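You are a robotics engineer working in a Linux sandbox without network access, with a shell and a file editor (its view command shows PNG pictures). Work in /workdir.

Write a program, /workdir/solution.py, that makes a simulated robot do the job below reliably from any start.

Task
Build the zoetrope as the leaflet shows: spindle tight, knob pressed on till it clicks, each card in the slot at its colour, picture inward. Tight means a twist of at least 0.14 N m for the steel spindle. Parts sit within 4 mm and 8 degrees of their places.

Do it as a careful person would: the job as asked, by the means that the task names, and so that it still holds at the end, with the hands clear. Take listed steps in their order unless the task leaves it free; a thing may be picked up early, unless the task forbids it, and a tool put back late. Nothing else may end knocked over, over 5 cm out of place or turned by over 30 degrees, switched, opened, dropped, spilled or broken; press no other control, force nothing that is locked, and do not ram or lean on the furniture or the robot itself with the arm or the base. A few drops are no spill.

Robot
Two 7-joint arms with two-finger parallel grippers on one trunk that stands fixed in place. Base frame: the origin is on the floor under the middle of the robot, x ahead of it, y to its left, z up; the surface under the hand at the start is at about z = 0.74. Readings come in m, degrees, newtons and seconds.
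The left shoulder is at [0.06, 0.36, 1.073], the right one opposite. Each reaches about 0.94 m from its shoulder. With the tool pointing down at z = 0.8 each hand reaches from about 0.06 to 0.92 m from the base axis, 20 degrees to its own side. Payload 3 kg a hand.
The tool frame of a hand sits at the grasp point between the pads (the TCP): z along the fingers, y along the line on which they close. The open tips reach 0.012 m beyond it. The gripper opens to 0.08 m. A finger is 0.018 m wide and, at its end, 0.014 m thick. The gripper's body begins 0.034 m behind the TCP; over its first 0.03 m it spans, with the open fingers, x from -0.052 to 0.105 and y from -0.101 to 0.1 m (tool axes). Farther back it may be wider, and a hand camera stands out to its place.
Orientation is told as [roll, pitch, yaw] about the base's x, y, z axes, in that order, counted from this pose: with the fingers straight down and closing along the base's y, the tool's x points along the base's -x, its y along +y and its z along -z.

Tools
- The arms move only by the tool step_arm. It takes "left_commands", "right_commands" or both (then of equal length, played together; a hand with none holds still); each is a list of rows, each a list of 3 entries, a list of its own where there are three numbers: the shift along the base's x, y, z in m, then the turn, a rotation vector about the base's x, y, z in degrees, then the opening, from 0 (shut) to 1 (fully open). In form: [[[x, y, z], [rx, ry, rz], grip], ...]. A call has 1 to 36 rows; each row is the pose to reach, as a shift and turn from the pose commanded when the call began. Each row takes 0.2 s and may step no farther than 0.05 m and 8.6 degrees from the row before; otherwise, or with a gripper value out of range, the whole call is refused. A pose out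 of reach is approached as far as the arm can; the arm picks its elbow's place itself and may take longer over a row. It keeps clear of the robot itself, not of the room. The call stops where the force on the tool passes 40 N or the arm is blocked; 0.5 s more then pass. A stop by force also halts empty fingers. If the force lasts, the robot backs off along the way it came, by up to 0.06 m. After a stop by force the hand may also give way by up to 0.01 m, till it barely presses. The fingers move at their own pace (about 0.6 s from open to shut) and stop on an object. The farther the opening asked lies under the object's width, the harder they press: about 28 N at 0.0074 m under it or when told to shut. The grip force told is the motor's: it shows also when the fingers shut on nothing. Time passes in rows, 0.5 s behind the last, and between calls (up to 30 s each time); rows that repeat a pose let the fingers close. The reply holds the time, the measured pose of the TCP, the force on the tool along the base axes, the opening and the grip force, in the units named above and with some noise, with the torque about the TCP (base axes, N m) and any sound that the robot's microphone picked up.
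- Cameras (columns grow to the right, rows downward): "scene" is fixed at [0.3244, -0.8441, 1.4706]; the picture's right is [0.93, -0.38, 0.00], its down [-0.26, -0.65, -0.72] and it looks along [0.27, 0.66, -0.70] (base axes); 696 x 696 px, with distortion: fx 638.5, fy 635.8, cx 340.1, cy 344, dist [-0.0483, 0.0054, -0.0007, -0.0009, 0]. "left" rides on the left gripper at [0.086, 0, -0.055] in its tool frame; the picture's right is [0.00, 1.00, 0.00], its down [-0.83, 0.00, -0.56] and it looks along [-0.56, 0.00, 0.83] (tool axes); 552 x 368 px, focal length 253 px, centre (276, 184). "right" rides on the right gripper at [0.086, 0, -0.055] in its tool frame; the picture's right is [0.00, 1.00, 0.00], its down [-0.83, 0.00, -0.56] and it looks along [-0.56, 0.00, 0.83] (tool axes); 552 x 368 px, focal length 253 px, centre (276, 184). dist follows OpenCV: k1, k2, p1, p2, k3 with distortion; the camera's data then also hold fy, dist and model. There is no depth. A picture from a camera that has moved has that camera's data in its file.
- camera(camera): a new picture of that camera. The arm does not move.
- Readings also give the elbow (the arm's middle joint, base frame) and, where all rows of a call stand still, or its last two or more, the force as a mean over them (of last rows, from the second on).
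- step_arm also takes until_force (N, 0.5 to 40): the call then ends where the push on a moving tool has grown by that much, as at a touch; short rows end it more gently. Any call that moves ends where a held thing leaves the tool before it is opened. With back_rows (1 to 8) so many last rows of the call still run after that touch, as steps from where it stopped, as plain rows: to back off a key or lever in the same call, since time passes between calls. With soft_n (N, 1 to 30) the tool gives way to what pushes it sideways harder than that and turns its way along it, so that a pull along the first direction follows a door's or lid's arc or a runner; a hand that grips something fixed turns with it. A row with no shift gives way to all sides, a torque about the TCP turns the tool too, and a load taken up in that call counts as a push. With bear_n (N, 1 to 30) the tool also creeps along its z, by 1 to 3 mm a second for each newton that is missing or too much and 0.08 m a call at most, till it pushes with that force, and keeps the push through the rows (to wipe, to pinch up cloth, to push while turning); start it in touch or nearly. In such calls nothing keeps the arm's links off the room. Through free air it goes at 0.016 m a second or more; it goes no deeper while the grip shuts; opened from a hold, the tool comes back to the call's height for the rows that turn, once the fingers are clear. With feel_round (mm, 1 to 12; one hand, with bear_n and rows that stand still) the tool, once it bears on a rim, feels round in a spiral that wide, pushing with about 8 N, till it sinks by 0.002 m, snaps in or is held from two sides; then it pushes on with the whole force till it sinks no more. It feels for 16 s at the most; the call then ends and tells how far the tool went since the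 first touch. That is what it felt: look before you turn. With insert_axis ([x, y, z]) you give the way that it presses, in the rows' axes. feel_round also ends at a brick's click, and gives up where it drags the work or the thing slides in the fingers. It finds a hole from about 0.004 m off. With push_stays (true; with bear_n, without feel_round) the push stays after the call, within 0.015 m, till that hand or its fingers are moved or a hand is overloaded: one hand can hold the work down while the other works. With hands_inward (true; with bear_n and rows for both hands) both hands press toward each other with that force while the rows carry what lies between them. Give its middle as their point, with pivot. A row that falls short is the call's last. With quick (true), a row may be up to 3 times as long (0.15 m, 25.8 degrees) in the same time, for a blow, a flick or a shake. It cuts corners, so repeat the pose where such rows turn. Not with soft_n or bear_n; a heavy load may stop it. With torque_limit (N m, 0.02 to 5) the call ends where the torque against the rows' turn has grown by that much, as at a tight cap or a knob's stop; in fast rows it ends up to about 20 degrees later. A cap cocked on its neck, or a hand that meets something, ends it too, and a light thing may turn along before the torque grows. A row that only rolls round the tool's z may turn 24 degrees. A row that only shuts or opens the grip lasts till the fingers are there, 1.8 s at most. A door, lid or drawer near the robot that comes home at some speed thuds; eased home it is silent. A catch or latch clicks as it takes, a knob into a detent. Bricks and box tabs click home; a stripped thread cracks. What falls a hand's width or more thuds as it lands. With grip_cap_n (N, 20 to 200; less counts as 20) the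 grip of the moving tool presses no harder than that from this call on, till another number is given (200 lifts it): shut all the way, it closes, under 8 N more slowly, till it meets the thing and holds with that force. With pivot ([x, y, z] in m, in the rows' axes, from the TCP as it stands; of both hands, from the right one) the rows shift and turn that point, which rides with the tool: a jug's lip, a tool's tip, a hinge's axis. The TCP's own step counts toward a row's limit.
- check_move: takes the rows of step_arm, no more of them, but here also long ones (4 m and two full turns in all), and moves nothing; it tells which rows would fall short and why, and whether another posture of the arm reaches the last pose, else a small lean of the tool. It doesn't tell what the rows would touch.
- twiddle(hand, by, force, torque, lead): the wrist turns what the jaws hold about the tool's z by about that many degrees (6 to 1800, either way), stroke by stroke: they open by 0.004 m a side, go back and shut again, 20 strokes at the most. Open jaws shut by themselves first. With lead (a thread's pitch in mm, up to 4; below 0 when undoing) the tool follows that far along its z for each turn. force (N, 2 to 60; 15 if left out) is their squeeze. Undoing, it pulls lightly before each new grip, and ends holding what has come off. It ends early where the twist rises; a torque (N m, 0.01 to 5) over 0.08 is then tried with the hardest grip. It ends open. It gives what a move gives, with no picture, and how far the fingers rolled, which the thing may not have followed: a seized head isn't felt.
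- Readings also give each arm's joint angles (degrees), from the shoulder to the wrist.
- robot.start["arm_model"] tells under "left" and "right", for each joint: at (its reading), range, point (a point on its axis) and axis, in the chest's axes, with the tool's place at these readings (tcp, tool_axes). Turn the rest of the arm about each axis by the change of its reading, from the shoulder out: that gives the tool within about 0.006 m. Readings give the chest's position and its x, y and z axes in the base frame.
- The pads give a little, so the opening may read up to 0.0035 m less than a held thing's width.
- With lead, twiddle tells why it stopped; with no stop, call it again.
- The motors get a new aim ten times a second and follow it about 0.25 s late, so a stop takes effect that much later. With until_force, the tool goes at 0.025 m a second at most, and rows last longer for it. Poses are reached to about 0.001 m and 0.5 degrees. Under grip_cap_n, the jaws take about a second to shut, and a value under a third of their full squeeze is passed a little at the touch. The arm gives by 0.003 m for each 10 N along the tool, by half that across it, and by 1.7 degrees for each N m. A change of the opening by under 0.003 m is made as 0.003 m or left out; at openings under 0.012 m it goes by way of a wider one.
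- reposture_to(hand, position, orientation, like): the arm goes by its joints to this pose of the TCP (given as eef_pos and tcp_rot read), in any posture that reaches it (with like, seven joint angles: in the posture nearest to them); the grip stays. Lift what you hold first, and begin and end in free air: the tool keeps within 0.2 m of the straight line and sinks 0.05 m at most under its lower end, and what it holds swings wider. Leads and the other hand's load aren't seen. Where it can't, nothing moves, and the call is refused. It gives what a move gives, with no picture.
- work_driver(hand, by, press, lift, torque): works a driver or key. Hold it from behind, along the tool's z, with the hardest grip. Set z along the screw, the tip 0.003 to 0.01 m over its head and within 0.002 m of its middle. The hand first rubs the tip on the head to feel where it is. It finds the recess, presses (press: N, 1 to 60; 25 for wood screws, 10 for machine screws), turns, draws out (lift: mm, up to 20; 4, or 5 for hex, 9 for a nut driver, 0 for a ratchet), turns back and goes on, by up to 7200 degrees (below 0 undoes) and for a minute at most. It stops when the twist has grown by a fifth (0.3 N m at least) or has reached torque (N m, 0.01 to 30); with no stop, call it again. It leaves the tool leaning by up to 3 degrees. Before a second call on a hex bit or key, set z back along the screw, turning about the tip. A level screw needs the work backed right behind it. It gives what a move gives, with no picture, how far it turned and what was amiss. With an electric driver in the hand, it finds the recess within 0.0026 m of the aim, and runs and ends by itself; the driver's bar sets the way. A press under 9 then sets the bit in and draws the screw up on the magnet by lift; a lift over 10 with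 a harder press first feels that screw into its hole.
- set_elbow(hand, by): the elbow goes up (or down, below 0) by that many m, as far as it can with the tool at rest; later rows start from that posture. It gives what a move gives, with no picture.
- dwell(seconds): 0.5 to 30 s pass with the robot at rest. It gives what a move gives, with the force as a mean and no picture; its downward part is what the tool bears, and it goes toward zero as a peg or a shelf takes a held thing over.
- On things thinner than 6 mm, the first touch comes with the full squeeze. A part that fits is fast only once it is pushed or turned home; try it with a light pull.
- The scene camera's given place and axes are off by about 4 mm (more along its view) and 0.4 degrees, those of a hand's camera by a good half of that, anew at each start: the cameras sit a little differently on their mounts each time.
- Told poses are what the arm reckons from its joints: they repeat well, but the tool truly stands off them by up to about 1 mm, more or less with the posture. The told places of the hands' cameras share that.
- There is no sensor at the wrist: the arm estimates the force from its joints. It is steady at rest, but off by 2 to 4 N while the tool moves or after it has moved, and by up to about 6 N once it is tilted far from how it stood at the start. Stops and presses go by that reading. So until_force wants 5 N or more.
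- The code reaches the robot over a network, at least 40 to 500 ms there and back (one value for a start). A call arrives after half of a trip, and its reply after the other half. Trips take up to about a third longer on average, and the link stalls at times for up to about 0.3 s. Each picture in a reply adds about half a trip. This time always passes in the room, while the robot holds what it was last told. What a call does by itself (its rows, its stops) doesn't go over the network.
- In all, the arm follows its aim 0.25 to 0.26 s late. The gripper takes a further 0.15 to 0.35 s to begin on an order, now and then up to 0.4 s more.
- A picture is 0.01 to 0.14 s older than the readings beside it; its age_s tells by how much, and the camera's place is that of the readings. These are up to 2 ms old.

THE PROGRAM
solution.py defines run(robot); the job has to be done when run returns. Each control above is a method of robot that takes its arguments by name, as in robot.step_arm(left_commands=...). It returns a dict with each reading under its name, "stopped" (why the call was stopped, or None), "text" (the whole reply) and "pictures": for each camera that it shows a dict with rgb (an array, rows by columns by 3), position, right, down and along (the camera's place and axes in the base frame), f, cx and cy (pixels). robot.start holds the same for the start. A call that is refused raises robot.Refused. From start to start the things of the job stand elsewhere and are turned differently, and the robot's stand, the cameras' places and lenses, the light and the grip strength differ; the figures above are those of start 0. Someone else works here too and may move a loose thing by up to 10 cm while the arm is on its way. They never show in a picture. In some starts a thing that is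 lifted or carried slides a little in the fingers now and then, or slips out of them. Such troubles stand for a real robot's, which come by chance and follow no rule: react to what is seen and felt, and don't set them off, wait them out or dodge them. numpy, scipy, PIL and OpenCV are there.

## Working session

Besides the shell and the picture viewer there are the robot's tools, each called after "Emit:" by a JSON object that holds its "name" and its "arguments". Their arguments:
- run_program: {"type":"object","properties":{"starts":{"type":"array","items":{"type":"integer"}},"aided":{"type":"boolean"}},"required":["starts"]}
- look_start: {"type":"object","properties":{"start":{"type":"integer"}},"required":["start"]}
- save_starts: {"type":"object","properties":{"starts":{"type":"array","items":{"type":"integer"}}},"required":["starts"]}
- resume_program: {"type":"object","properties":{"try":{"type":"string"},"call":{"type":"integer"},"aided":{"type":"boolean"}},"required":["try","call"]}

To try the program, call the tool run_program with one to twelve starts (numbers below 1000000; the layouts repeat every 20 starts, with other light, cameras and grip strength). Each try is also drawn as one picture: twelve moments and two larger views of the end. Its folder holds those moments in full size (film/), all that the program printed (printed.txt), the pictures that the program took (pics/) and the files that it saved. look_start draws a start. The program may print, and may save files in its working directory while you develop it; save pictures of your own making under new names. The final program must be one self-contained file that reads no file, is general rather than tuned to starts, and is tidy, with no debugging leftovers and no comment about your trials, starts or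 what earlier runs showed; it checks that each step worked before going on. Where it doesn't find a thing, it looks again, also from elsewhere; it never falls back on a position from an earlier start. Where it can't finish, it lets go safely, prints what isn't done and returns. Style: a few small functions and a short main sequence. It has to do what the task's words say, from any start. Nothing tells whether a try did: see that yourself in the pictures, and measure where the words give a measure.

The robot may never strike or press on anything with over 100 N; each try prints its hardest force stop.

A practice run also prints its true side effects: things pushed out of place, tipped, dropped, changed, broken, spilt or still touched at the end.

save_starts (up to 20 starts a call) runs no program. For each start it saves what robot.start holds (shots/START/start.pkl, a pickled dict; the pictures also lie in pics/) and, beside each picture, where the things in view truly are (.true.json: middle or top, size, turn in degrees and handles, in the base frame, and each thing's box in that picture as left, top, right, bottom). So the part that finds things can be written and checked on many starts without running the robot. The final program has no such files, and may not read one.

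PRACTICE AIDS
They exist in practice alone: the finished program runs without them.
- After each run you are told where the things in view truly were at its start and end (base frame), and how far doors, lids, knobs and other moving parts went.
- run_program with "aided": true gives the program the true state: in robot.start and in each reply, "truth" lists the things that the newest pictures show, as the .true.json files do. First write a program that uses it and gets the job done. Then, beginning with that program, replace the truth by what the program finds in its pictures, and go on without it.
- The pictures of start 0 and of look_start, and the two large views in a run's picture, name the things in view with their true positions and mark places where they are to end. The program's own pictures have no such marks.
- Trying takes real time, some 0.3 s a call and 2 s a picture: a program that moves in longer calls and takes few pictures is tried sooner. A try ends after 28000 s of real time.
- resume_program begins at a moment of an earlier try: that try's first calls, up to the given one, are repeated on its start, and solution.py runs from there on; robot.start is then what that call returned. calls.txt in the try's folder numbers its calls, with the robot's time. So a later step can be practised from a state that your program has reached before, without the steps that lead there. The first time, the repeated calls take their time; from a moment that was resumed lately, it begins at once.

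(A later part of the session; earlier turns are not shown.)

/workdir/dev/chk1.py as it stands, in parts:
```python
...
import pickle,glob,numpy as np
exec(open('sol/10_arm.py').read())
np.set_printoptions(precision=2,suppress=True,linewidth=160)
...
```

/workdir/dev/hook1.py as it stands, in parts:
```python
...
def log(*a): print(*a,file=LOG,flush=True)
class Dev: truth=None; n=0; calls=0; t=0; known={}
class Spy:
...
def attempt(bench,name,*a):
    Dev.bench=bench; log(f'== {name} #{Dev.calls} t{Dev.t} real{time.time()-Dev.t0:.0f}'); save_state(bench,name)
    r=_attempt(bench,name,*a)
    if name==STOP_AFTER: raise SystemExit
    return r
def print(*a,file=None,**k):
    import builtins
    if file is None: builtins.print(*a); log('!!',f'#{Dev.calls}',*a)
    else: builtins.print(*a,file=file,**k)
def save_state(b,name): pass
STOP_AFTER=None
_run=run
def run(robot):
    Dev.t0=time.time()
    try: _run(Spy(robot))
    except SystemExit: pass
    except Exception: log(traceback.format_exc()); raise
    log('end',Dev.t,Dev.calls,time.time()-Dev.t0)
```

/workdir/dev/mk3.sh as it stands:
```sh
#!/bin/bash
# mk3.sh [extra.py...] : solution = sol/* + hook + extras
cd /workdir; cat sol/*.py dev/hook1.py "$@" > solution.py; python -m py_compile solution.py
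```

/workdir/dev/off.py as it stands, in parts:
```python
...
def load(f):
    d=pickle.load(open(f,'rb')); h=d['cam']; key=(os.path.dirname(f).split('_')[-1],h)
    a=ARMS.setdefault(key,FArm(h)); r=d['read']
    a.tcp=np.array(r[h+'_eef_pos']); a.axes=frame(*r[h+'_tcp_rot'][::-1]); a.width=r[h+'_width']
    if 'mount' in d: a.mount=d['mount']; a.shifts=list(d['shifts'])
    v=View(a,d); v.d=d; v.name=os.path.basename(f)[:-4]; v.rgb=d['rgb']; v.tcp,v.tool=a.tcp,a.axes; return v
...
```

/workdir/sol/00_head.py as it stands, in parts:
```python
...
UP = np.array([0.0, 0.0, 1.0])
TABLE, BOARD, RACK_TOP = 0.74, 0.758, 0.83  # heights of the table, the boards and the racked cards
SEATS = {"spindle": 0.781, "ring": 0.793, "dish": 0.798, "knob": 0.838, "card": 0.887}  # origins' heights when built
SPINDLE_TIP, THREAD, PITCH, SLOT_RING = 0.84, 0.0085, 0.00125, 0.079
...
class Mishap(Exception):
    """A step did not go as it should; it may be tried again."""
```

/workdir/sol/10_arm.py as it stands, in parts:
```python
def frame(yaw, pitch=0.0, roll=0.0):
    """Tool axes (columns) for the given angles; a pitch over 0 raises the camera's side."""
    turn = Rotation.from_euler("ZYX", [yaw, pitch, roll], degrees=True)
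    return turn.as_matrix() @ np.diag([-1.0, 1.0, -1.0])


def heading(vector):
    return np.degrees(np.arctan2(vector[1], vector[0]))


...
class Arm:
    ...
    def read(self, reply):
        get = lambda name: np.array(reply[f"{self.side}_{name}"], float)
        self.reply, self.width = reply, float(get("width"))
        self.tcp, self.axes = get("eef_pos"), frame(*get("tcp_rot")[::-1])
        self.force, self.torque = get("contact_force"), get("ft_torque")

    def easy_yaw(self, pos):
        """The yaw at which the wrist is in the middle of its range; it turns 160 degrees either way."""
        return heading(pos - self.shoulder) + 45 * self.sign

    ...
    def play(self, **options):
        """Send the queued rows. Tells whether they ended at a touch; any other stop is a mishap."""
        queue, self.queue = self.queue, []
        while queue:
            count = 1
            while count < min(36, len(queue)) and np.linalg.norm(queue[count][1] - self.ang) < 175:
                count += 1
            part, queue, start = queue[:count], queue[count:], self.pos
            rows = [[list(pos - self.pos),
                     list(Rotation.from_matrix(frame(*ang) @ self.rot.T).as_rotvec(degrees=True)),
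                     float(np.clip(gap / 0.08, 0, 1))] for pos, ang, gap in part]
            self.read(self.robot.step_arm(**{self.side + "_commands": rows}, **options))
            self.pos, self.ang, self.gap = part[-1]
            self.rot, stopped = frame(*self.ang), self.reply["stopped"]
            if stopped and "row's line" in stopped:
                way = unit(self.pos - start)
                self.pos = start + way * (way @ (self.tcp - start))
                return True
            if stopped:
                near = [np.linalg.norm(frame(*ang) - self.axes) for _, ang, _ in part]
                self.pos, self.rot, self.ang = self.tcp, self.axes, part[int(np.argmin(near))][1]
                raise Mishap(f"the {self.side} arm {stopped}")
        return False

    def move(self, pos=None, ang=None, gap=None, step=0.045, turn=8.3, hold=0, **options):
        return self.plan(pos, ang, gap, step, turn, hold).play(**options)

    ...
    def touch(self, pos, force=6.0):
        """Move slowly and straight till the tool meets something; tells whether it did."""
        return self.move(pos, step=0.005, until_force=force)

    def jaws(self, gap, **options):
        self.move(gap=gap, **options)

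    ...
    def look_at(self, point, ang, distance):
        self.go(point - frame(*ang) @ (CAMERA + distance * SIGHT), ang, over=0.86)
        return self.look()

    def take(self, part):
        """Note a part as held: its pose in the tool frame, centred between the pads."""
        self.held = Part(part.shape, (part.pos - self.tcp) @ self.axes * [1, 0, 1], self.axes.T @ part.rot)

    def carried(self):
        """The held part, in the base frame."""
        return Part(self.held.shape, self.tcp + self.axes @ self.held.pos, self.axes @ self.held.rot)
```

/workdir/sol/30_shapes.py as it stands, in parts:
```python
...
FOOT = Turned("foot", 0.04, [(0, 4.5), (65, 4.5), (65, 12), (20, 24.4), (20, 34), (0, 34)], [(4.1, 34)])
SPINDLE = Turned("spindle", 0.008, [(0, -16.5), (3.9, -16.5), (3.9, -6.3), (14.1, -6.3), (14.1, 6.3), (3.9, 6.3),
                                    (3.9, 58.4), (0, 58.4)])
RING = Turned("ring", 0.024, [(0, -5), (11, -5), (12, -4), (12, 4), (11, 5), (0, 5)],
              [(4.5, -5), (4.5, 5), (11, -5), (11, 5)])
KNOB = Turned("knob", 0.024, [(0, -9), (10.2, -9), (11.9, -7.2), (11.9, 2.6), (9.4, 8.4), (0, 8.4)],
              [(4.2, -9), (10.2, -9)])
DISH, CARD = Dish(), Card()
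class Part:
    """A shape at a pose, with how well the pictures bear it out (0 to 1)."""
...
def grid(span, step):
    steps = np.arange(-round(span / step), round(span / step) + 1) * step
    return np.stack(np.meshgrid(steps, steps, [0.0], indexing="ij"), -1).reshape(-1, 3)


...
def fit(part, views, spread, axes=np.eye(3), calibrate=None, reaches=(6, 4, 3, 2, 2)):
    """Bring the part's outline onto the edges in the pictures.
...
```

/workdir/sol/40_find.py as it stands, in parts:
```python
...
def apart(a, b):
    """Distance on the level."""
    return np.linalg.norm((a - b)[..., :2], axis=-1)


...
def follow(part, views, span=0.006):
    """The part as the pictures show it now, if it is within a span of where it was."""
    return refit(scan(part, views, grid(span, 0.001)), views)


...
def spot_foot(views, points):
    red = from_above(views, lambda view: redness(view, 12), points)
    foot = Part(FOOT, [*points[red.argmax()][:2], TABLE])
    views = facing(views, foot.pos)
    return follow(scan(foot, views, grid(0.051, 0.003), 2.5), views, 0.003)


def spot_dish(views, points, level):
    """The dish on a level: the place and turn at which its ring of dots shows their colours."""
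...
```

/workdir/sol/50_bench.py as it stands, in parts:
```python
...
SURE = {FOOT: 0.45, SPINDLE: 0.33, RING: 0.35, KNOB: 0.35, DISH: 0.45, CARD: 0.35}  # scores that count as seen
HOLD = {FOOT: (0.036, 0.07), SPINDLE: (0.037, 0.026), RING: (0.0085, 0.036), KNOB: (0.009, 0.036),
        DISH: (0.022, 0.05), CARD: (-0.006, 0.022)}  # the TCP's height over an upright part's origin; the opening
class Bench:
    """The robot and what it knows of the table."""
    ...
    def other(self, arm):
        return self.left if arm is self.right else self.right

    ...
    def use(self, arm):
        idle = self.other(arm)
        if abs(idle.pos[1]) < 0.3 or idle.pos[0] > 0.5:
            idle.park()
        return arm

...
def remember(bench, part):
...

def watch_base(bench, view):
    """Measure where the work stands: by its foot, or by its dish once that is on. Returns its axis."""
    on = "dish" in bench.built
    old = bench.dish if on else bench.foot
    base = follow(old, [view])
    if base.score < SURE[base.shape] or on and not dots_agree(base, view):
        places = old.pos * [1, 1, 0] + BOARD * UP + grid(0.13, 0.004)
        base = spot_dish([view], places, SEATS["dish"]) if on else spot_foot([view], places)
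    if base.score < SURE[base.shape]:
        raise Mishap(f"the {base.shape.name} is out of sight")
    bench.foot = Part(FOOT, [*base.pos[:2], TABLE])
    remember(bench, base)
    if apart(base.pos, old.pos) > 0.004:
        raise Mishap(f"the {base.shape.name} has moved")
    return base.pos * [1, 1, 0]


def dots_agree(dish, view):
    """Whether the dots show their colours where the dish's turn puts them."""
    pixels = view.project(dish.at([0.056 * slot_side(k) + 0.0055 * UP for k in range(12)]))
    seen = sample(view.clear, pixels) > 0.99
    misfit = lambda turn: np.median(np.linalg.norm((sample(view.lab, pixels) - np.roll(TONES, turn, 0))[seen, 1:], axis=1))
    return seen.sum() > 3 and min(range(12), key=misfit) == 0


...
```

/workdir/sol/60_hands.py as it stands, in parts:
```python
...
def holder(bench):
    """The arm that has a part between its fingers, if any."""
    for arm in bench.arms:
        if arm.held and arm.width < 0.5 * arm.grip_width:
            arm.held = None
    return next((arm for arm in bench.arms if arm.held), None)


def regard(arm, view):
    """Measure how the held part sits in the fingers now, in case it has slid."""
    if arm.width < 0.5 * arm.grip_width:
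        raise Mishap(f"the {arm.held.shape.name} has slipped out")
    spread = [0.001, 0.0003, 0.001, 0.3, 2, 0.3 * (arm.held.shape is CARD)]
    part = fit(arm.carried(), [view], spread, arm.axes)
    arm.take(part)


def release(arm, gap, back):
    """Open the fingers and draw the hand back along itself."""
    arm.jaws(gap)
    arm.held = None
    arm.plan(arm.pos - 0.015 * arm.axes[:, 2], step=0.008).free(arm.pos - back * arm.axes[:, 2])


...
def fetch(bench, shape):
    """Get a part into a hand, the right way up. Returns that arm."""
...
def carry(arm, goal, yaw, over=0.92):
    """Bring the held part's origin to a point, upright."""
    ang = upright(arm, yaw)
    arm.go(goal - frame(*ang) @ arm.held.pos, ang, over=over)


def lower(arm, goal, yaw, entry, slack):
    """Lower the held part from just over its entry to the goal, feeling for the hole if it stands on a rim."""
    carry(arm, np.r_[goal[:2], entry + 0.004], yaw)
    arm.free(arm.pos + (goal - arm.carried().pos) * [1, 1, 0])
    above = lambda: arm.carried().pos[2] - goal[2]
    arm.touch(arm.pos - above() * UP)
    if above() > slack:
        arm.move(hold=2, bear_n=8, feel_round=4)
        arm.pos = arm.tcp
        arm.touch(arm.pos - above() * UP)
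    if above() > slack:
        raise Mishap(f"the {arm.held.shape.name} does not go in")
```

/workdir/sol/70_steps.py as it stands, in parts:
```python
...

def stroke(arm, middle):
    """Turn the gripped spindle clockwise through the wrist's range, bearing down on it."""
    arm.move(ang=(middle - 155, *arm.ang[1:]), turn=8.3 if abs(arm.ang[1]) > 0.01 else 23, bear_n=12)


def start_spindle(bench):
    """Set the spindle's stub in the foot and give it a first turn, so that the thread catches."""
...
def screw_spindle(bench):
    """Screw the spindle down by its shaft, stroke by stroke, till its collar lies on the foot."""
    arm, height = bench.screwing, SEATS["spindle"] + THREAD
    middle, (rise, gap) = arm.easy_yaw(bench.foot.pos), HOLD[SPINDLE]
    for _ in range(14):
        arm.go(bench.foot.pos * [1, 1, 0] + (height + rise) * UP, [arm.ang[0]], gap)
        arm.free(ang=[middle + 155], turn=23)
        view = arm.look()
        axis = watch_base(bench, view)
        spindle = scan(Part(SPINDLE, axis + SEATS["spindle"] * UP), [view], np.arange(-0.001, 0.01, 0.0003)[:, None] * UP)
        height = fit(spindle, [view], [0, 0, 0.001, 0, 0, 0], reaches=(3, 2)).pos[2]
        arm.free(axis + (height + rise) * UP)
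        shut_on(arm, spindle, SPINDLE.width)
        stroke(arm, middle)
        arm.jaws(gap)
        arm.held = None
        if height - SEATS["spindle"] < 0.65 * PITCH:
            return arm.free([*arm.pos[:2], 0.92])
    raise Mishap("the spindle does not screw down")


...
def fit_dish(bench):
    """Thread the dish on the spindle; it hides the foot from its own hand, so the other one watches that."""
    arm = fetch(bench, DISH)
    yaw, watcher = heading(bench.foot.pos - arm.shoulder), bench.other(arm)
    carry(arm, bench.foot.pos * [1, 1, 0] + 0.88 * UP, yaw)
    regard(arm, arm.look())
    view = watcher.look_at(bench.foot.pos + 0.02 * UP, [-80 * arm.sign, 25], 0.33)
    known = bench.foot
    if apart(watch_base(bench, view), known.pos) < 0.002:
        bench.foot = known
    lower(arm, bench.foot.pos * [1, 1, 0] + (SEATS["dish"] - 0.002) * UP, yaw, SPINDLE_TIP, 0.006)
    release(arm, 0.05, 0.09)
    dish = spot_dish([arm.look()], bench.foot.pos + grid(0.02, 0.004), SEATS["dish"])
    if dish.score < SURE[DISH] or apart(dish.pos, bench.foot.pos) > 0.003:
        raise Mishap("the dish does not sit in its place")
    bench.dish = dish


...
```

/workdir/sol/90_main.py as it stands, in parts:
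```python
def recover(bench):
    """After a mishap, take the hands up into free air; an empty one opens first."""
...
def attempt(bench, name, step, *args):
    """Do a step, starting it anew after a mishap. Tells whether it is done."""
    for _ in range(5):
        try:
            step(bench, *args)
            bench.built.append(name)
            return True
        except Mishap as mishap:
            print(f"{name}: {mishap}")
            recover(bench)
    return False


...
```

View /workdir/v/a.png

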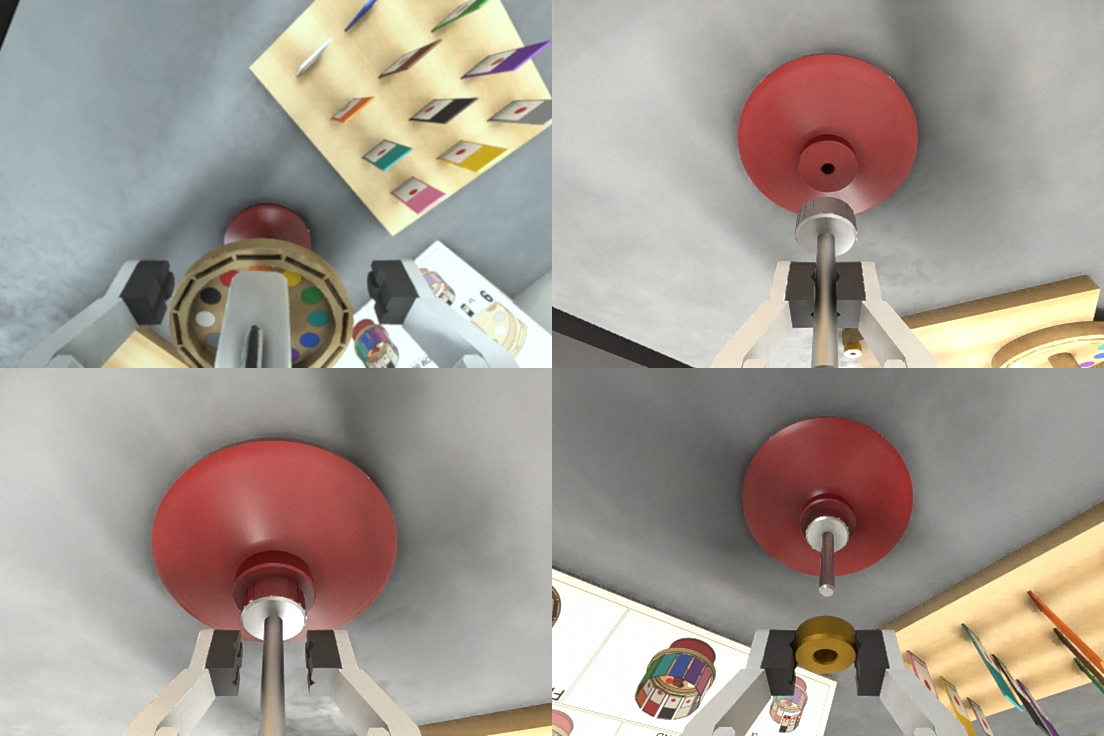

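```bash
cd /workdir; python - <<'E'
import re
def sub(f,a,b):
    s=open(f).read(); assert s.count(a)==1,(f,a,s.count(a)); open(f,'w').write(s.replace(a,b))
sub('sol/10_arm.py','''            if stopped:
                near = [np.linalg.norm(frame(*ang) - self.axes) for _, ang, _ in part]
                self.pos, self.rot, self.ang = self.tcp, self.axes, part[int(np.argmin(near))][1]
                raise Mishap(f"the {self.side} arm {stopped}")
        return False
''','''            if stopped or any(key.startswith(self.side + " hand out of reach") for key in self.reply):
                short = np.linalg.norm(self.pos - self.tcp) > 0.004 or np.linalg.norm(self.rot - self.axes) > 0.07
                miss = lambda ang: (frame(*ang) - self.axes).ravel()
                near = min((ang for _, ang, _ in part), key=lambda ang: np.linalg.norm(miss(ang)))
                self.pos, self.rot, self.ang = self.tcp, self.axes, least_squares(miss, near).x
                if stopped or short:
                    raise Mishap(f"the {self.side} arm " + (stopped or "does not reach"))
        return False
''')
sub('sol/70_steps.py','''    arm, height = bench.screwing, SEATS["spindle"] + THREAD
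    middle, (rise, gap) = arm.easy_yaw(bench.foot.pos), HOLD[SPINDLE]
    for _ in range(14):''','''    arm, height = bench.screwing, SEATS["spindle"] + THREAD
    middle, (rise, gap) = arm.easy_yaw(bench.foot.pos), HOLD[SPINDLE]
    for _ in range(12):''')
sub('sol/70_steps.py','''        height = fit(spindle, [view], [0, 0, 0.001, 0, 0, 0], reaches=(3, 2)).pos[2]
''','''        before, height = height, fit(spindle, [view], [0, 0, 0.001, 0, 0, 0], reaches=(3, 2)).pos[2]
''')
sub('sol/70_steps.py','''        stroke(arm, middle)
        arm.jaws(gap)
        arm.held = None
        if height - SEATS["spindle"] < 0.65 * PITCH:
''','''        stroke(arm, middle)
        stalled = before - height < 0.3 * PITCH or spindle.pos[2] - arm.carried().pos[2] > 2.2 * PITCH
        arm.jaws(gap)
        arm.held = None
        if stalled and height < SEATS["spindle"] + 0.0035:
''')
sub('sol/70_steps.py','''    """Thread the dish on the spindle; it hides the foot from its own hand, so the other one watches that."""
    arm = fetch(bench, DISH)
    yaw, watcher = heading(bench.foot.pos - arm.shoulder), bench.other(arm)
    carry(arm, bench.foot.pos * [1, 1, 0] + 0.88 * UP, yaw)
    regard(arm, arm.look())
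    view = watcher.look_at(bench.foot.pos + 0.02 * UP, [-80 * arm.sign, 25], 0.33)
    known = bench.foot
    if apart(watch_base(bench, view), known.pos) < 0.002:
        bench.foot = known
    lower(arm, bench.foot.pos * [1, 1, 0] + (SEATS["dish"] - 0.002) * UP, yaw, SPINDLE_TIP, 0.006)
    release(arm, 0.05, 0.09)
''','''    """Thread the dish on the spindle. It hides the foot, so it is let go only once it is felt to rest."""
    if holder(bench):
        find_base(bench)
    arm = fetch(bench, DISH)
    yaw = heading(bench.foot.pos - arm.shoulder)
    carry(arm, bench.foot.pos * [1, 1, 0] + 0.86 * UP, yaw)
    regard(arm, arm.look())
    if not lower(arm, bench.foot.pos * [1, 1, 0] + (SEATS["dish"] - 0.006) * UP, yaw, SPINDLE_TIP, 0.01):
        raise Mishap("the dish finds no spindle")
    release(arm, 0.05, 0.09)
''')
sub('sol/60_hands.py','''    """Lower the held part from just over its entry to the goal, feeling for the hole if it stands on a rim."""''',
'''    """Lower the held part from just over its entry to the goal, feeling for the hole if it stands on a rim.

    Tells whether it has come to rest on something, within the slack over the goal.
    """''')
sub('sol/60_hands.py','''    arm.touch(arm.pos - above() * UP)
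    if above() > slack:
        arm.move(hold=2, bear_n=8, feel_round=4)
        arm.pos = arm.tcp
        arm.touch(arm.pos - above() * UP)
    if above() > slack:
        raise Mishap(f"the {arm.held.shape.name} does not go in")
''','''    rests = arm.touch(arm.pos - above() * UP)
    if above() > slack:
        arm.move(hold=2, bear_n=8, feel_round=4)
        arm.pos = arm.tcp
        rests = arm.touch(arm.pos - above() * UP)
    if above() > slack:
        raise Mishap(f"the {arm.held.shape.name} does not go in")
    return rests
''')
sub('sol/60_hands.py','''    part = fit(arm.carried(), [view], spread, arm.axes)
    arm.take(part)
''','''    known = arm.carried()
    part = fit(known, [view], spread, arm.axes)
    if np.linalg.norm(part.pos - known.pos) > 0.003 or np.linalg.norm(part.axis - known.axis) > 0.07:
        arm.take(part)
''')
sub('sol/50_bench.py','''def watch_base(bench, view):
    """Measure where the work stands: by its foot, or by its dish once that is on. Returns its axis."""
    on = "dish" in bench.built
    old = bench.dish if on else bench.foot
    base = follow(old, [view])
    if base.score < SURE[base.shape] or on and not dots_agree(base, view):
        places = old.pos * [1, 1, 0] + BOARD * UP + grid(0.13, 0.004)
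        base = spot_dish([view], places, SEATS["dish"]) if on else spot_foot([view], places)
    if base.score < SURE[base.shape]:
        raise Mishap(f"the {base.shape.name} is out of sight")
    bench.foot = Part(FOOT, [*base.pos[:2], TABLE])
    remember(bench, base)
    if apart(base.pos, old.pos) > 0.004:
        raise Mishap(f"the {base.shape.name} has moved")
    return base.pos * [1, 1, 0]
''','''def see_base(bench, view):
    """Measure where the work stands: by its foot, or by its dish once that is on. Tells whether it is seen."""
    on = "dish" in bench.built
    base = follow(bench.dish if on else bench.foot, [view])
    if base.score < SURE[base.shape] or on and not dots_agree(base, view):
        places = bench.foot.pos + 0.02 * UP + grid(0.13, 0.004)
        base = spot_dish([view], places, SEATS["dish"]) if on else spot_foot([view], places)
    if base.score > SURE[base.shape]:
        bench.foot = Part(FOOT, [*base.pos[:2], TABLE])
        remember(bench, base)
    return base.score > SURE[base.shape]


def find_base(bench):
    """Look for the work with a free hand, from afar and from several sides, and then from close by."""
    arm = bench.use(bench.left if bench.right.held else bench.right)
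    for side in (0, -40, 40):
        look = lambda distance: arm.look_at(bench.foot.pos + 0.04 * UP, [arm.easy_yaw(bench.foot.pos) + side
                                                                        - 45 * arm.sign, 15], distance)
        if see_base(bench, look(0.33)) and see_base(bench, look(0.24)):
            return
    raise Mishap("the work is not to be found")


def watch_base(bench, view):
    """Make sure by a picture that the work still stands where it did. Returns its axis."""
    old = bench.foot
    if not see_base(bench, view):
        find_base(bench)
        raise Mishap("the work was out of sight")
    if apart(bench.foot.pos, old.pos) > 0.004:
        raise Mishap("the work has moved")
    return bench.foot.pos * [1, 1, 0]
''')
sub('sol/90_main.py','''    for _ in range(5):
        try:
            step(bench, *args)
            bench.built.append(name)
            return True
        except Mishap as mishap:
            print(f"{name}: {mishap}")
            recover(bench)
    return False
''','''    for count in range(5):
        try:
            if count:
                recover(bench)
            step(bench, *args)
            bench.built.append(name)
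            return True
        except (Mishap, bench.robot.Refused) as mishap:
            print(f"{name}: {mishap}")
    return False
''')
# hook: resume support + reference pictures
sub('dev/hook1.py','''def save_state(b,name): pass
STOP_AFTER=None
''','''SH={s.name:s for s in (FOOT,SPINDLE,RING,KNOB,DISH,CARD)}
class Pk(pickle.Pickler):
    def persistent_id(s,o):
        if isinstance(o,Spy): return ('robot',)
        if isinstance(o,(Turned,Dish,Card)): return ('shape',o.name)
        if isinstance(o,type) and o.__name__ in ('Part','Arm','Bench','Grip'): return ('cls',o.__name__)
class Up(pickle.Unpickler):
    def persistent_load(s,p): return Dev.robot if p[0]=='robot' else SH[p[1]] if p[0]=='shape' else globals()[p[1]]
def save_state(b,name):
    for a in b.arms: a.reply={k:v for k,v in a.reply.items() if k not in('pictures','arm_model')}
    with open(f'state_{Dev.calls}.st','wb') as f: Pk(f).dump(b)
STOP_AFTER=RESUME=None
_shut_on=shut_on
def shut_on(arm,part,width):
    _shut_on(arm,part,width)
    if REF and sys._getframe(1).f_code.co_name!='screw_spindle': arm.look()
REF=True
''')
sub('dev/hook1.py','''    Dev.bench=bench; log(''','''    if name in bench.built: return True
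    Dev.bench=bench; log(''')
sub('dev/hook1.py','''    try: _run(Spy(robot))
''','''    Dev.robot=Spy(robot)
    if RESUME:
        b=Up(open('/workdir/runs/%s/state_%d.st'%RESUME,'rb')).load(); Dev.calls=RESUME[1]; Dev.bench=b
        Bench.__new__=lambda c,r:b; Bench.__init__=lambda s,r:None
    try: _run(Dev.robot)
''')
E
dev/mk3.sh && echo ok; python dev/lay.py | cut -c1-220
```

```text
ok
0 fo [0.605, -0.019, 0.757] y-18 t0 | di [0.7, -0.391, 0.773] y-143 t0 | sp [0.523, -0.341, 0.786] y-81 t0 | ri [0.508, -0.55, 0.745] y93 t0 | knob ?
1 fo [0.659, -0.01, 0.757] y-41 t0 | di [0.657, -0.335, 0.773] y0 t0 | sp [0.526, -0.148, 0.751] y-24 t101 | ri [0.525, -0.258, 0.763] y-75 t0 | knob ?
2 fo [0.578, 0.03, 0.757] y92 t0 | di [0.687, -0.39, 0.773] y-18 t0 | sp [0.546, -0.167, 0.758] y98 t82 | ri [0.501, -0.237, 0.763] y30 t0 | knob ?
3 fo [0.658, -0.058, 0.757] y-113 t0 | di [0.702, -0.289, 0.773] y72 t0 | sp [0.53, -0.264, 0.761] y99 t73 | ri [0.527, -0.386, 0.763] y-100 t0 | knob ?
4 fo [0.651, -0.027, 0.757] y-175 t0 | di [0.693, -0.303, 0.773] y-106 t0 | sp [0.541, -0.136, 0.758] y90 t82 | ri [0.609, -0.154, 0.752] y171 t90 | knob ?
5 fo [0.668, -0.032, 0.757] y-171 t0 | di [0.626, -0.459, 0.773] y-110 t0 | sp [0.55, -0.288, 0.786] y-119 t0 | ri [0.702, -0.328, 0.763] y107 t0 | knob ?
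6 fo [0.686, -0.082, 0.757] y-35 t0 | di [0.649, -0.499, 0.773] y67 t0 | sp [0.488, -0.338, 0.786] y-106 t0 | ri [0.697, -0.372, 0.763] y33 t0 | knob ?
7 fo [0.619, -0.112, 0.757] y-87 t0 | di [0.721, -0.32, 0.773] y-89 t0 | sp [0.51, -0.253, 0.751] y-28 t101 | ri [0.52, -0.357, 0.763] y-127 t0 | knob ?
8 fo [0.635, 0.064, 0.757] y-48 t0 | di [0.73, -0.376, 0.773] y32 t0 | sp [0.522, -0.244, 0.786] y-99 t0 | ri [0.503, -0.194, 0.763] y-103 t0 | knob ?
9 fo [0.644, 0.07, 0.757] y-85 t0 | di [0.654, -0.259, 0.773] y-89 t0 | sp [0.521, -0.106, 0.751] y-32 t101 | ri [0.721, -0.144, 0.763] y94 t0 | knob ?
10 fo [0.726, 0.037, 0.757] y54 t0 | di [0.662, -0.259, 0.773] y89 t0 | sp [0.532, -0.292, 0.786] y-89 t0 | ri [0.487, -0.411, 0.752] y-90 t90 | knob ?
11 fo [0.681, -0.129, 0.757] y122 t0 | di [0.741, -0.453, 0.773] y-53 t0 | sp [0.542, -0.326, 0.786] y-93 t0 | ri [0.547, -0.281, 0.763] y138 t0 | knob ?
12 fo [0.567, 0.014, 0.757] y155 t0 | di [0.697, -0.282, 0.773] y-6 t0 | sp [0.525, -0.237, 0.786] y-107 t0 | ri [0.438, -0.396, 0.763] y-16 t0 | knob ?
13 fo [0.596, 0.009, 0.757] y24 t0 | di [0.662, -0.281, 0.773] y165 t0 | sp [0.532, -0.286, 0.786] y-106 t0 | ri [0.752, -0.396, 0.763] y-40 t0 | knob ?
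14 fo [0.593, -0.072, 0.757] y-38 t0 | di [0.703, -0.531, 0.773] y21 t0 | sp [0.535, -0.378, 0.786] y-105 t0 | ri [0.556, -0.321, 0.752] y-14 t90 | knob ?
15 fo [0.698, -0.007, 0.757] y-137 t0 | di [0.665, -0.289, 0.773] y75 t0 | sp [0.488, -0.254, 0.786] y-89 t0 | ri [0.45, -0.473, 0.745] y-159 t180 | knob ?
16 fo [0.622, 0.034, 0.757] y25 t0 | di [0.681, -0.376, 0.773] y67 t0 | sp [0.529, -0.205, 0.786] y-108 t0 | ri [0.557, -0.344, 0.763] y132 t0 | knob ?
17 fo [0.672, 0.056, 0.757] y-1 t0 | di [0.722, -0.308, 0.773] y-3 t0 | sp [0.571, -0.166, 0.76] y101 t75 | ri [0.588, -0.419, 0.763] y-44 t0 | knob ?
18 fo [0.793, -0.007, 0.757] y-127 t0 | di [0.777, -0.334, 0.773] y-119 t0 | sp [0.581, -0.212, 0.786] y-97 t0 | ri [0.63, -0.166, 0.763] y93 t0 | knob ?
19 fo [0.586, 0.007, 0.757] y94 t0 | di [0.668, -0.173, 0.773] y-2 t0 | sp [0.505, -0.22, 0.786] y-76 t0 | ri [0.528, -0.361, 0.763] y22 t0 | knob ?
```

Emit:
{"name": "run_program", "arguments": {"starts": [8,1,4,18], "aided": true}}

```text
start 8: the program ran to its end; ended at 445 s after 251 calls; force stops 0; side effects: zoetrope knob is still touched; picture: runs/020_start8/film.png
truly, at the start (base frame, m): zoetrope foot middle [0.635, 0.064, 0.757], turned -48.0 degrees; brass bearing ring middle [0.503, -0.194, 0.763], turned -103.0 degrees; red zoetrope card middle [0.552, 0.433, 0.788], turned -100.0 degrees; orange zoetrope card middle [0.591, 0.28, 0.788], turned -100.0 degrees; yellow zoetrope card middle [0.734, 0.327, 0.788], turned -100.0 degrees; green zoetrope card middle [0.617, 0.422, 0.788], turned -100.0 degrees; teal zoetrope card middle [0.656, 0.268, 0.788], turned -100.0 degrees; blue zoetrope card middle [0.539, 0.362, 0.788], turned -100.0 degrees; purple zoetrope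 card middle [0.682, 0.41, 0.788], turned -100.0 degrees; pink zoetrope card middle [0.721, 0.257, 0.788], turned -100.0 degrees; brown zoetrope card middle [0.604, 0.351, 0.788], turned -100.0 degrees; grey zoetrope card middle [0.747, 0.398, 0.788], turned -100.0 degrees; white zoetrope card middle [0.526, 0.292, 0.788], turned -100.0 degrees; black zoetrope card middle [0.669, 0.339, 0.788], turned -100.0 degrees; slotted zoetrope dish middle [0.73, -0.376, 0.773], turned 32.0 degrees; steel spindle middle [0.522, -0.244, 0.786], turned -99.0 degrees
truly, at the end (base frame, m): zoetrope foot middle [0.42, -0.4, 0.93], turned -90.0 degrees; red zoetrope card middle [0.552, 0.433, 0.788], turned -100.0 degrees; orange zoetrope card middle [0.591, 0.28, 0.788], turned -100.0 degrees; yellow zoetrope card middle [0.734, 0.327, 0.788], turned -100.0 degrees; green zoetrope card middle [0.617, 0.422, 0.788], turned -100.0 degrees; teal zoetrope card middle [0.656, 0.268, 0.788], turned -100.0 degrees; blue zoetrope card middle [0.539, 0.362, 0.788], turned -100.0 degrees; purple zoetrope card middle [0.682, 0.41, 0.788], turned -100.0 degrees; pink zoetrope card middle [0.721, 0.257, 0.788], turned -100.0 degrees; brown zoetrope card middle [0.604, 0.351, 0.788], turned -100.0 degrees; grey zoetrope card middle [0.747, 0.398, 0.788], turned -100.0 degrees; white zoetrope card middle [0.526, 0.292, 0.788], turned -100.0 degrees; black zoetrope card middle [0.669, 0.339, 0.788], turned -100.0 degrees; slotted zoetrope dish middle [0.419, -0.4, 0.986], turned 27.0 degrees; spindle knob middle [0.419, -0.4, 1.011], turned 39.0 degrees; zoetrope parts board middle [0.622, -0.33, 0.749], turned -99.0 degrees
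ring: the right arm stopped in row 3 (right hand): it sank and bears again, or is held from two sides; the commanded pose is now the measured one
knob: the right arm stopped in row 3 (right hand): it sank and bears again, or is held from two sides; the commanded pose is now the measured one
knob: the right arm stopped in row 3 (right hand): it sank and bears again, or is held from two sides; the commanded pose is now the measured one
knob: the work is not to be found
knob: the work is not to be found
knob: the work is not to be found
Not done: knob, red, orange, yellow, green, teal, blue, purple, pink, brown, grey, white, black

start 1: the program ran to its end; ended at 1265 s after 588 calls; force stops 0; side effects: zoetrope brown is still touched; picture: runs/020_start1/film.png
truly, at the start (base frame, m): zoetrope foot middle [0.659, -0.01, 0.757], turned -41.0 degrees; brass bearing ring middle [0.525, -0.258, 0.763], turned -75.0 degrees; red zoetrope card middle [0.516, 0.434, 0.788], turned -89.0 degrees; orange zoetrope card middle [0.585, 0.291, 0.788], turned -89.0 degrees; yellow zoetrope card middle [0.715, 0.366, 0.788], turned -89.0 degrees; green zoetrope card middle [0.582, 0.435, 0.788], turned -89.0 degrees; teal zoetrope card middle [0.651, 0.293, 0.788], turned -89.0 degrees; blue zoetrope card middle [0.517, 0.362, 0.788], turned -89.0 degrees; purple zoetrope card middle [0.648, 0.437, 0.788], turned -89.0 degrees; pink zoetrope card middle [0.717, 0.294, 0.788], turned -89.0 degrees; brown zoetrope card middle [0.583, 0.363, 0.788], turned -89.0 degrees; grey zoetrope card middle [0.714, 0.438, 0.788], turned -89.0 degrees; white zoetrope card middle [0.519, 0.29, 0.788], turned -89.0 degrees; black zoetrope card middle [0.649,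 0.365, 0.788], turned -89.0 degrees; slotted zoetrope dish middle [0.657, -0.335, 0.773], turned 0.0 degrees; steel spindle middle [0.526, -0.148, 0.751], turned -24.0 degrees
truly, at the end (base frame, m): zoetrope foot middle [0.66, -0.011, 0.757], turned -45.0 degrees; red zoetrope card middle [0.705, 0.049, 0.845], turned -37.0 degrees; orange zoetrope card middle [0.735, 0.021, 0.845], turned -67.0 degrees; yellow zoetrope card middle [0.735, -0.02, 0.845], turned -97.0 degrees; green zoetrope card middle [0.72, -0.057, 0.845], turned -127.0 degrees; teal zoetrope card middle [0.692, -0.087, 0.845], turned -157.0 degrees; blue zoetrope card middle [0.65, -0.093, 0.845], turned 173.0 degrees; purple zoetrope card middle [0.61, -0.077, 0.845], turned 143.0 degrees; pink zoetrope card middle [0.59, -0.04, 0.845], turned 113.0 degrees; brown zoetrope card middle [0.442, 0.4, 0.985], turned 0.0 degrees; white zoetrope card middle [0.511, 0.291, 0.788], turned -90.0 degrees; slotted zoetrope dish middle [0.659, -0.011, 0.813], turned -37.0 degrees; spindle knob middle [0.66, -0.011, 0.838], turned -49.0 degrees; zoetrope card board middle [0.616, 0.364, 0.749], turned -90.0 degrees; zoetrope parts board middle [0.643, -0.321, 0.749], turned -87.0 degrees
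spindle: the left arm stopped in row 20 (left hand): the held thing left the tool; the commanded pose is now the measured one
knob: the right arm stopped in row 3 (right hand): it sank and bears again, or is held from two sides; the commanded pose is now the measured one
knob: the right arm stopped in row 3 (right hand): it sank and bears again, or is held from two sides; the commanded pose is now the measured one
brown: the card does not go in
brown: the card does not go in
brown: the card does not go in
brown: the card does not go in
brown: the card does not go in
grey: the card does not go in
grey: the card does not go in
grey: the card does not go in
grey: the card does not go in
grey: the card does not go in
white: the card does not go in
white: the card does not go in
white: the card does not go in
white: the card does not go in
white: the card does not go in
black: the card does not go in
black: the card does not go in
black: the card does not go in
black: the card does not go in
black: the card does not go in
Not done: brown, grey, white, black

start 4: the program ran to its end; ended at 429 s after 206 calls; force stops 0; side effects: none; picture: runs/020_start4/film.png
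truly, at the start (base frame, m): zoetrope foot middle [0.651, -0.027, 0.757], turned -175.0 degrees; brass bearing ring middle [0.609, -0.154, 0.752], turned 171.0 degrees; red zoetrope card middle [0.506, 0.355, 0.788], turned -84.0 degrees; orange zoetrope card middle [0.587, 0.219, 0.788], turned -84.0 degrees; yellow zoetrope card middle [0.71, 0.306, 0.788], turned -84.0 degrees; green zoetrope card middle [0.571, 0.362, 0.788], turned -84.0 degrees; teal zoetrope card middle [0.653, 0.227, 0.788], turned -84.0 degrees; blue zoetrope card middle [0.514, 0.283, 0.788], turned -84.0 degrees; purple zoetrope card middle [0.637, 0.37, 0.788], turned -84.0 degrees; pink zoetrope card middle [0.719, 0.234, 0.788], turned -84.0 degrees; brown zoetrope card middle [0.579, 0.291, 0.788], turned -84.0 degrees; grey zoetrope card middle [0.702, 0.377, 0.788], turned -84.0 degrees; white zoetrope card middle [0.522, 0.212, 0.788], turned -84.0 degrees; black zoetrope card middle [0.645, 0.298, 0.788], turned -84.0 degrees; slotted zoetrope dish middle [0.693, -0.303, 0.773], turned -106.0 degrees; steel spindle middle [0.541, -0.136, 0.758], turned 90.0 degrees
truly, at the end (base frame, m): zoetrope foot middle [0.654, -0.027, 0.757], turned -175.0 degrees; brass bearing ring middle [0.609, -0.154, 0.752], turned 171.0 degrees; red zoetrope card middle [0.506, 0.355, 0.788], turned -84.0 degrees; orange zoetrope card middle [0.587, 0.219, 0.788], turned -84.0 degrees; yellow zoetrope card middle [0.71, 0.306, 0.788], turned -84.0 degrees; green zoetrope card middle [0.571, 0.362, 0.788], turned -84.0 degrees; teal zoetrope card middle [0.653, 0.227, 0.788], turned -84.0 degrees; blue zoetrope card middle [0.514, 0.283, 0.788], turned -84.0 degrees; purple zoetrope card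 middle [0.637, 0.37, 0.788], turned -84.0 degrees; pink zoetrope card middle [0.719, 0.234, 0.788], turned -84.0 degrees; brown zoetrope card middle [0.579, 0.291, 0.788], turned -84.0 degrees; grey zoetrope card middle [0.702, 0.377, 0.788], turned -84.0 degrees; white zoetrope card middle [0.522, 0.212, 0.788], turned -84.0 degrees; black zoetrope card middle [0.645, 0.298, 0.788], turned -84.0 degrees; slotted zoetrope dish middle [0.693, -0.303, 0.773], turned -106.0 degrees; steel spindle middle [0.654, -0.027, 0.802], turned 108.0 degrees
tightening: the spindle does not feel tight
ring: the ring is no longer where it was
ring: the ring is no longer where it was
ring: the ring is no longer where it was
ring: the ring is no longer where it was
ring: the ring is no longer where it was
Not done: ring, dish, knob, red, orange, yellow, green, teal, blue, purple, pink, brown, grey, white, black

start 18: the program crashed; ended at 64 s after 29 calls; force stops 0; side effects: none; picture: runs/020_start18/film.png
truly, at the start (base frame, m): zoetrope foot middle [0.793, -0.007, 0.757], turned -127.0 degrees; brass bearing ring middle [0.63, -0.166, 0.763], turned 93.0 degrees; red zoetrope card middle [0.62, 0.454, 0.788], turned -96.0 degrees; orange zoetrope card middle [0.671, 0.304, 0.788], turned -96.0 degrees; yellow zoetrope card middle [0.81, 0.362, 0.788], turned -96.0 degrees; green zoetrope card middle [0.686, 0.447, 0.788], turned -96.0 degrees; teal zoetrope card middle [0.737, 0.297, 0.788], turned -96.0 degrees; blue zoetrope card middle [0.613, 0.382, 0.788], turned -96.0 degrees; purple zoetrope card middle [0.751, 0.44, 0.788], turned -96.0 degrees; pink zoetrope card middle [0.802, 0.29, 0.788], turned -96.0 degrees; brown zoetrope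 card middle [0.678, 0.375, 0.788], turned -96.0 degrees; grey zoetrope card middle [0.817, 0.433, 0.788], turned -96.0 degrees; white zoetrope card middle [0.605, 0.31, 0.788], turned -96.0 degrees; black zoetrope card middle [0.744, 0.368, 0.788], turned -96.0 degrees; slotted zoetrope dish middle [0.777, -0.334, 0.773], turned -119.0 degrees; steel spindle middle [0.581, -0.212, 0.786], turned -97.0 degrees
truly, at the end (base frame, m): zoetrope foot middle [0.793, -0.007, 0.757], turned -127.0 degrees; brass bearing ring middle [0.63, -0.166, 0.763], turned 93.0 degrees; red zoetrope card middle [0.62, 0.454, 0.788], turned -96.0 degrees; orange zoetrope card middle [0.671, 0.304, 0.788], turned -96.0 degrees; yellow zoetrope card middle [0.81, 0.362, 0.788], turned -96.0 degrees; green zoetrope card middle [0.686, 0.447, 0.788], turned -96.0 degrees; teal zoetrope card middle [0.737, 0.297, 0.788], turned -96.0 degrees; blue zoetrope card middle [0.613, 0.382, 0.788], turned -96.0 degrees; purple zoetrope card middle [0.751, 0.44, 0.788], turned -96.0 degrees; pink zoetrope card middle [0.802, 0.29, 0.788], turned -96.0 degrees; brown zoetrope card middle [0.678, 0.375, 0.788], turned -96.0 degrees; grey zoetrope card middle [0.817, 0.433, 0.788], turned -96.0 degrees; white zoetrope card middle [0.605, 0.31, 0.788], turned -96.0 degrees; black zoetrope card middle [0.744, 0.368, 0.788], turned -96.0 degrees; slotted zoetrope dish middle [0.777, -0.334, 0.773], turned -119.0 degrees; steel spindle middle [0.581, -0.212, 0.786], turned -97.0 degrees
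foot: the right arm does not reach
foot: the right arm does not reach
foot: the right arm does not reach
foot: the right arm does not reach
foot: the right arm does not reach
Traceback (most recent call last):
  File "solution.py", line 1253, in run
    try: _run(Dev.robot)
         ~~~~^^^^^^^^^^^
  File "solution.py", line 1160, in run
    arm.park()
    ~~~~~~~~^^
  File "solution.py", line 144, in park
    self.go(np.array([0.42, -0.4 * self.sign, 1.02]), [0], over=1.0)
    ~~~~~~~^^^^^^^^^^^^^^^^^^^^^^^^^^^^^^^^^^^^^^^^^^^^^^^^^^^^^^^^^
  File "solution.py", line 134, in go
    self.free(pos, ang, gap)
    ~~~~~~~~~^^^^^^^^^^^^^^^
  File "solution.py", line 123, in free
    self.move(pos, ang, gap, step, turn, hold=1)
    ~~~~~~~~~^^^^^^^^^^^^^^^^^^^^^^^^^^^^^^^^^^^
  File "solution.py", line 113, in move
    return self.plan(pos, ang, gap, step, turn, hold).play(**options)
           ~~~~~~~~~~~~~~~~~~~~~~~~~~~~~~~~~~~~~~~~~~~~~~~^^^^^^^^^^^
  File "solution.py", line 109, in play
    raise Mishap(f"the {self.side} arm " + (stopped or "does not reach"))
<run_path>.Mishap: the right arm does not reach
```

```bash
cd /workdir; for s in 8; do grep -v -E "stroke|survey_cards" runs/020_start$s/log.txt | sed -n '/== tightening/,$p' | cut -c1-250; done; echo; cat runs/020_start18/log.txt | cut -c1-300 | head -30
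```

```text
== tightening #135 t232.2 real345
   #138 p34 watch_base foot [0.6368 0.0645 0.74  ] ax[0. 0. 1.] s0.65 err[-0.2 -0.5  0. ] tilt0
== ring #149 t268.6 real393
   #154 p36 inspect ring [ 0.5035 -0.1939  0.763 ] ax[0. 0. 1.] s0.75 err[0.5 0.1 0. ] tilt0
   #159 p37 shut_on ring [ 0.5039 -0.1942  0.763 ] ax[0. 0. 1.] s0.79 err[ 0.9 -0.2  0. ] tilt0 w0.0228 ang[0. 0. 0.] held[0.1 0.  8. ]
   #163 p39 regard err[1.4 0.4 0. ] tilt0 -> ring [0.6374 0.0644 0.87  ] ax[ 0. -0.  1.] s0.69 err[1.4 0.4 0. ] tilt0 d [0. 0. 0.] pitch 0.0
   #163 p39 watch_base foot [0.6365 0.0643 0.74  ] ax[0. 0. 1.] s0.62 err[-0.5 -0.7  0. ] tilt0
      text 167 ['the right tool went since the first touch: [0.0008, 0.0009, -0.046]']
      STOP 167 stopped in row 3 (right hand): it sank and bears again, or is held from two sides; the commanded pose is now the measured one
!! #167 ring: the right arm stopped in row 3 (right hand): it sank and bears again, or is held from two sides; the commanded pose is now the measured one
   #170 p40 regard err[ 1.   0.4 -0.5] tilt0 -> ring [0.636  0.0644 0.8695] ax[ 0.01 -0.    1.  ] s0.66 err[ 1.   0.4 -0.5] tilt0 d [0. 0. 0.] pitch 0.0
   #170 p40 watch_base foot [0.6366 0.0647 0.74  ] ax[0. 0. 1.] s0.62 err[-0.4 -0.3  0. ] tilt0
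   #173 p40 lower ring [0.6372 0.0655 0.8012] ax[-0.  0.  1.] s0.00 err[1.2 0.5 0.2] tilt0 above0.2 F[1.2 0.5 0.7]
   #176 p41 watch_base foot [0.6367 0.0649 0.74  ] ax[0. 0. 1.] s0.57 err[-0.3 -0.1  0. ] tilt0
== dish #176 t312.2 real467
   #180 p43 inspect dish [ 0.731  -0.3758  0.758 ] ax[0. 0. 1.] s0.83 err[1.  0.2 0. ] tilt0
   #185 p44 shut_on dish [ 0.731  -0.3758  0.758 ] ax[0. 0. 1.] s0.87 err[1.  0.2 0. ] tilt0 w0.0292 ang[0. 0. 0.] held[-0.3 -0.  22.2]
   #189 p46 regard err[1.1 0.2 0. ] tilt0 -> dish [0.6361 0.0652 0.86  ] ax[-0. -0.  1.] s0.56 err[1.1 0.2 0. ] tilt0 d [0. 0. 0.] pitch -0.1
   #192 p46 lower dish [0.6374 0.0652 0.7979] ax[-0.  0.  1.] s0.00 err[ 0.4  1.2 -0.1] tilt0 above5.9 F[1.8 0.4 1.4]
== knob #195 t340.8 real522
   #199 p49 inspect knob [ 0.5316 -0.3543  0.767 ] ax[0. 0. 1.] s0.74
   #204 p50 shut_on knob [ 0.5319 -0.3545  0.767 ] ax[0. 0. 1.] s0.75 w0.023 ang[0. 0. 0.] held[ 0.5 -0.   9. ]
   #208 p52 regard 0 -> knob [0.6368 0.0651 0.8852] ax[ 0. -0.  1.] s0.46 d [0. 0. 0.] pitch 0.1
   #208 p52 watch_base dish [0.6374 0.0646 0.798 ] ax[0. 0. 1.] s0.75 err[0.4 0.6 0. ] tilt0
      text 212 ['the right tool went since the first touch: [0.0004, -0.0026, 0.0006]']
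      STOP 212 stopped in row 3 (right hand): it sank and bears again, or is held from two sides; the commanded pose is now the measured one
!! #212 knob: the right arm stopped in row 3 (right hand): it sank and bears again, or is held from two sides; the commanded pose is now the measured one
   #215 p53 regard 0 -> knob [0.6384 0.0664 0.884 ] ax[-0.05 -0.04  1.  ] s0.54 d [-2.2  0.   0.5] pitch 4.2
   #215 p53 watch_base dish [0.6381 0.0626 0.798 ] ax[0. 0. 1.] s0.75 err[1.1 0.6 0. ] tilt0
      text 219 ['the right tool went since the first touch: [0.0013, 0.0017, -0.0121]', 'heard: snap']
      STOP 219 stopped in row 3 (right hand): it sank and bears again, or is held from two sides; the commanded pose is now the measured one
!! #219 knob: the right arm stopped in row 3 (right hand): it sank and bears again, or is held from two sides; the commanded pose is now the measured one
   #222 p54 regard 0 -> knob [0.6384 0.0624 0.8845] ax[ 0. -0.  1.] s0.52 d [0. 0. 0.] pitch 4.2
!! #229 knob: the work is not to be found
   #232 p58 regard 0 -> knob [0.6383 0.0632 0.8845] ax[-0.  0.  1.] s0.45 d [0. 0. 0.] pitch 4.2
!! #239 knob: the work is not to be found
   #242 p62 regard 0 -> knob [0.6384 0.0629 0.8845] ax[ 0. -0.  1.] s0.44 d [0. 0. 0.] pitch 4.2
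!! #249 knob: the work is not to be found
!! #251 Not done: knob, red, orange, yellow, green, teal, blue, purple, pink, brown, grey, white, black
end 445.4 251 896.9643085002899

== survey #0 t0 real0
   #12 p5 survey_parts foot [ 0.7933 -0.0077  0.74  ] ax[0. 0. 1.] s0.79 err[ 0.3 -0.7  0. ] tilt0
      dish [ 0.7778 -0.3365  0.758 ] ax[0. 0. 1.] s0.82 err[ 0.8 -2.5  0. ] tilt0
      spindle [ 0.5802 -0.2144  0.765 ] ax[0. 0. 1.] s0.71 err[-0.8 -2.4  0. ] tilt0 [0.27, 0.27, 0.25, 0.24, 0.16]
      ring [ 0.6299 -0.1686  0.763 ] ax[0. 0. 1.] s0.78 err[-0.1 -2.6  0. ] tilt0 [0.32, 0.25, 0.19, 0.18, 0.17]
      knob [ 0.6072 -0.4432  0.749 ] ax[ 0.  0. -1.] s0.81 [0.26, 0.26, 0.19, 0.12, 0.08]
   #21 p9 survey_cards orange[0.67 0.3 ]0.79 teal[0.74 0.29]0.79 red[0.62 0.45]0.78 blue[0.61 0.38]0.77 brown[0.68 0.37]0.76 black[0.74 0.37]0.75 yellow[0.81 0.36]0.74 green[0.68 0.44]0.74 pink[0.8  0.29]0.73 purple[0.75 0.44]0.73 white[0.6  0.31]0.70 grey[0.82 0.25]0.42
== foot #21 t45.4 real66
!! #23 foot: the right arm does not reach
!! #24 foot: the right arm does not reach
!! #25 foot: the right arm does not reach
!! #26 foot: the right arm does not reach
!! #27 foot: the right arm does not reach
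Traceback (most recent call last):
  File "solution.py", line 1253, in run
    try: _run(Dev.robot)
         ~~~~^^^^^^^^^^^
  File "solution.py", line 1160, in run
    arm.park()
    ~~~~~~~~^^
  File "solution.py", line 144, in park
    self.go(np.array([0.42, -0.4 * self.sign, 1.02]), [0], over=1.0)
    ~~~~~~~^^^^^^^^^^^^^^^^^^^^^^^^^^^^^^^^^^^^^^^^^^^^^^^^^^^^^^^^^
  File "solution.py", line 134, in go
    self.free(pos, ang, gap)
    ~~~~~~~~~^^^^^^^^^^^^^^^
  File "solution.py", line 123, in free
    self.move(pos, ang, gap, step, turn, hold=1)
    ~~~~~~~~~^^^^^^^^^^^^^^^^^^^^^^^^^^^^^^^^^^^
  File "solution.py", line 113, in move
```

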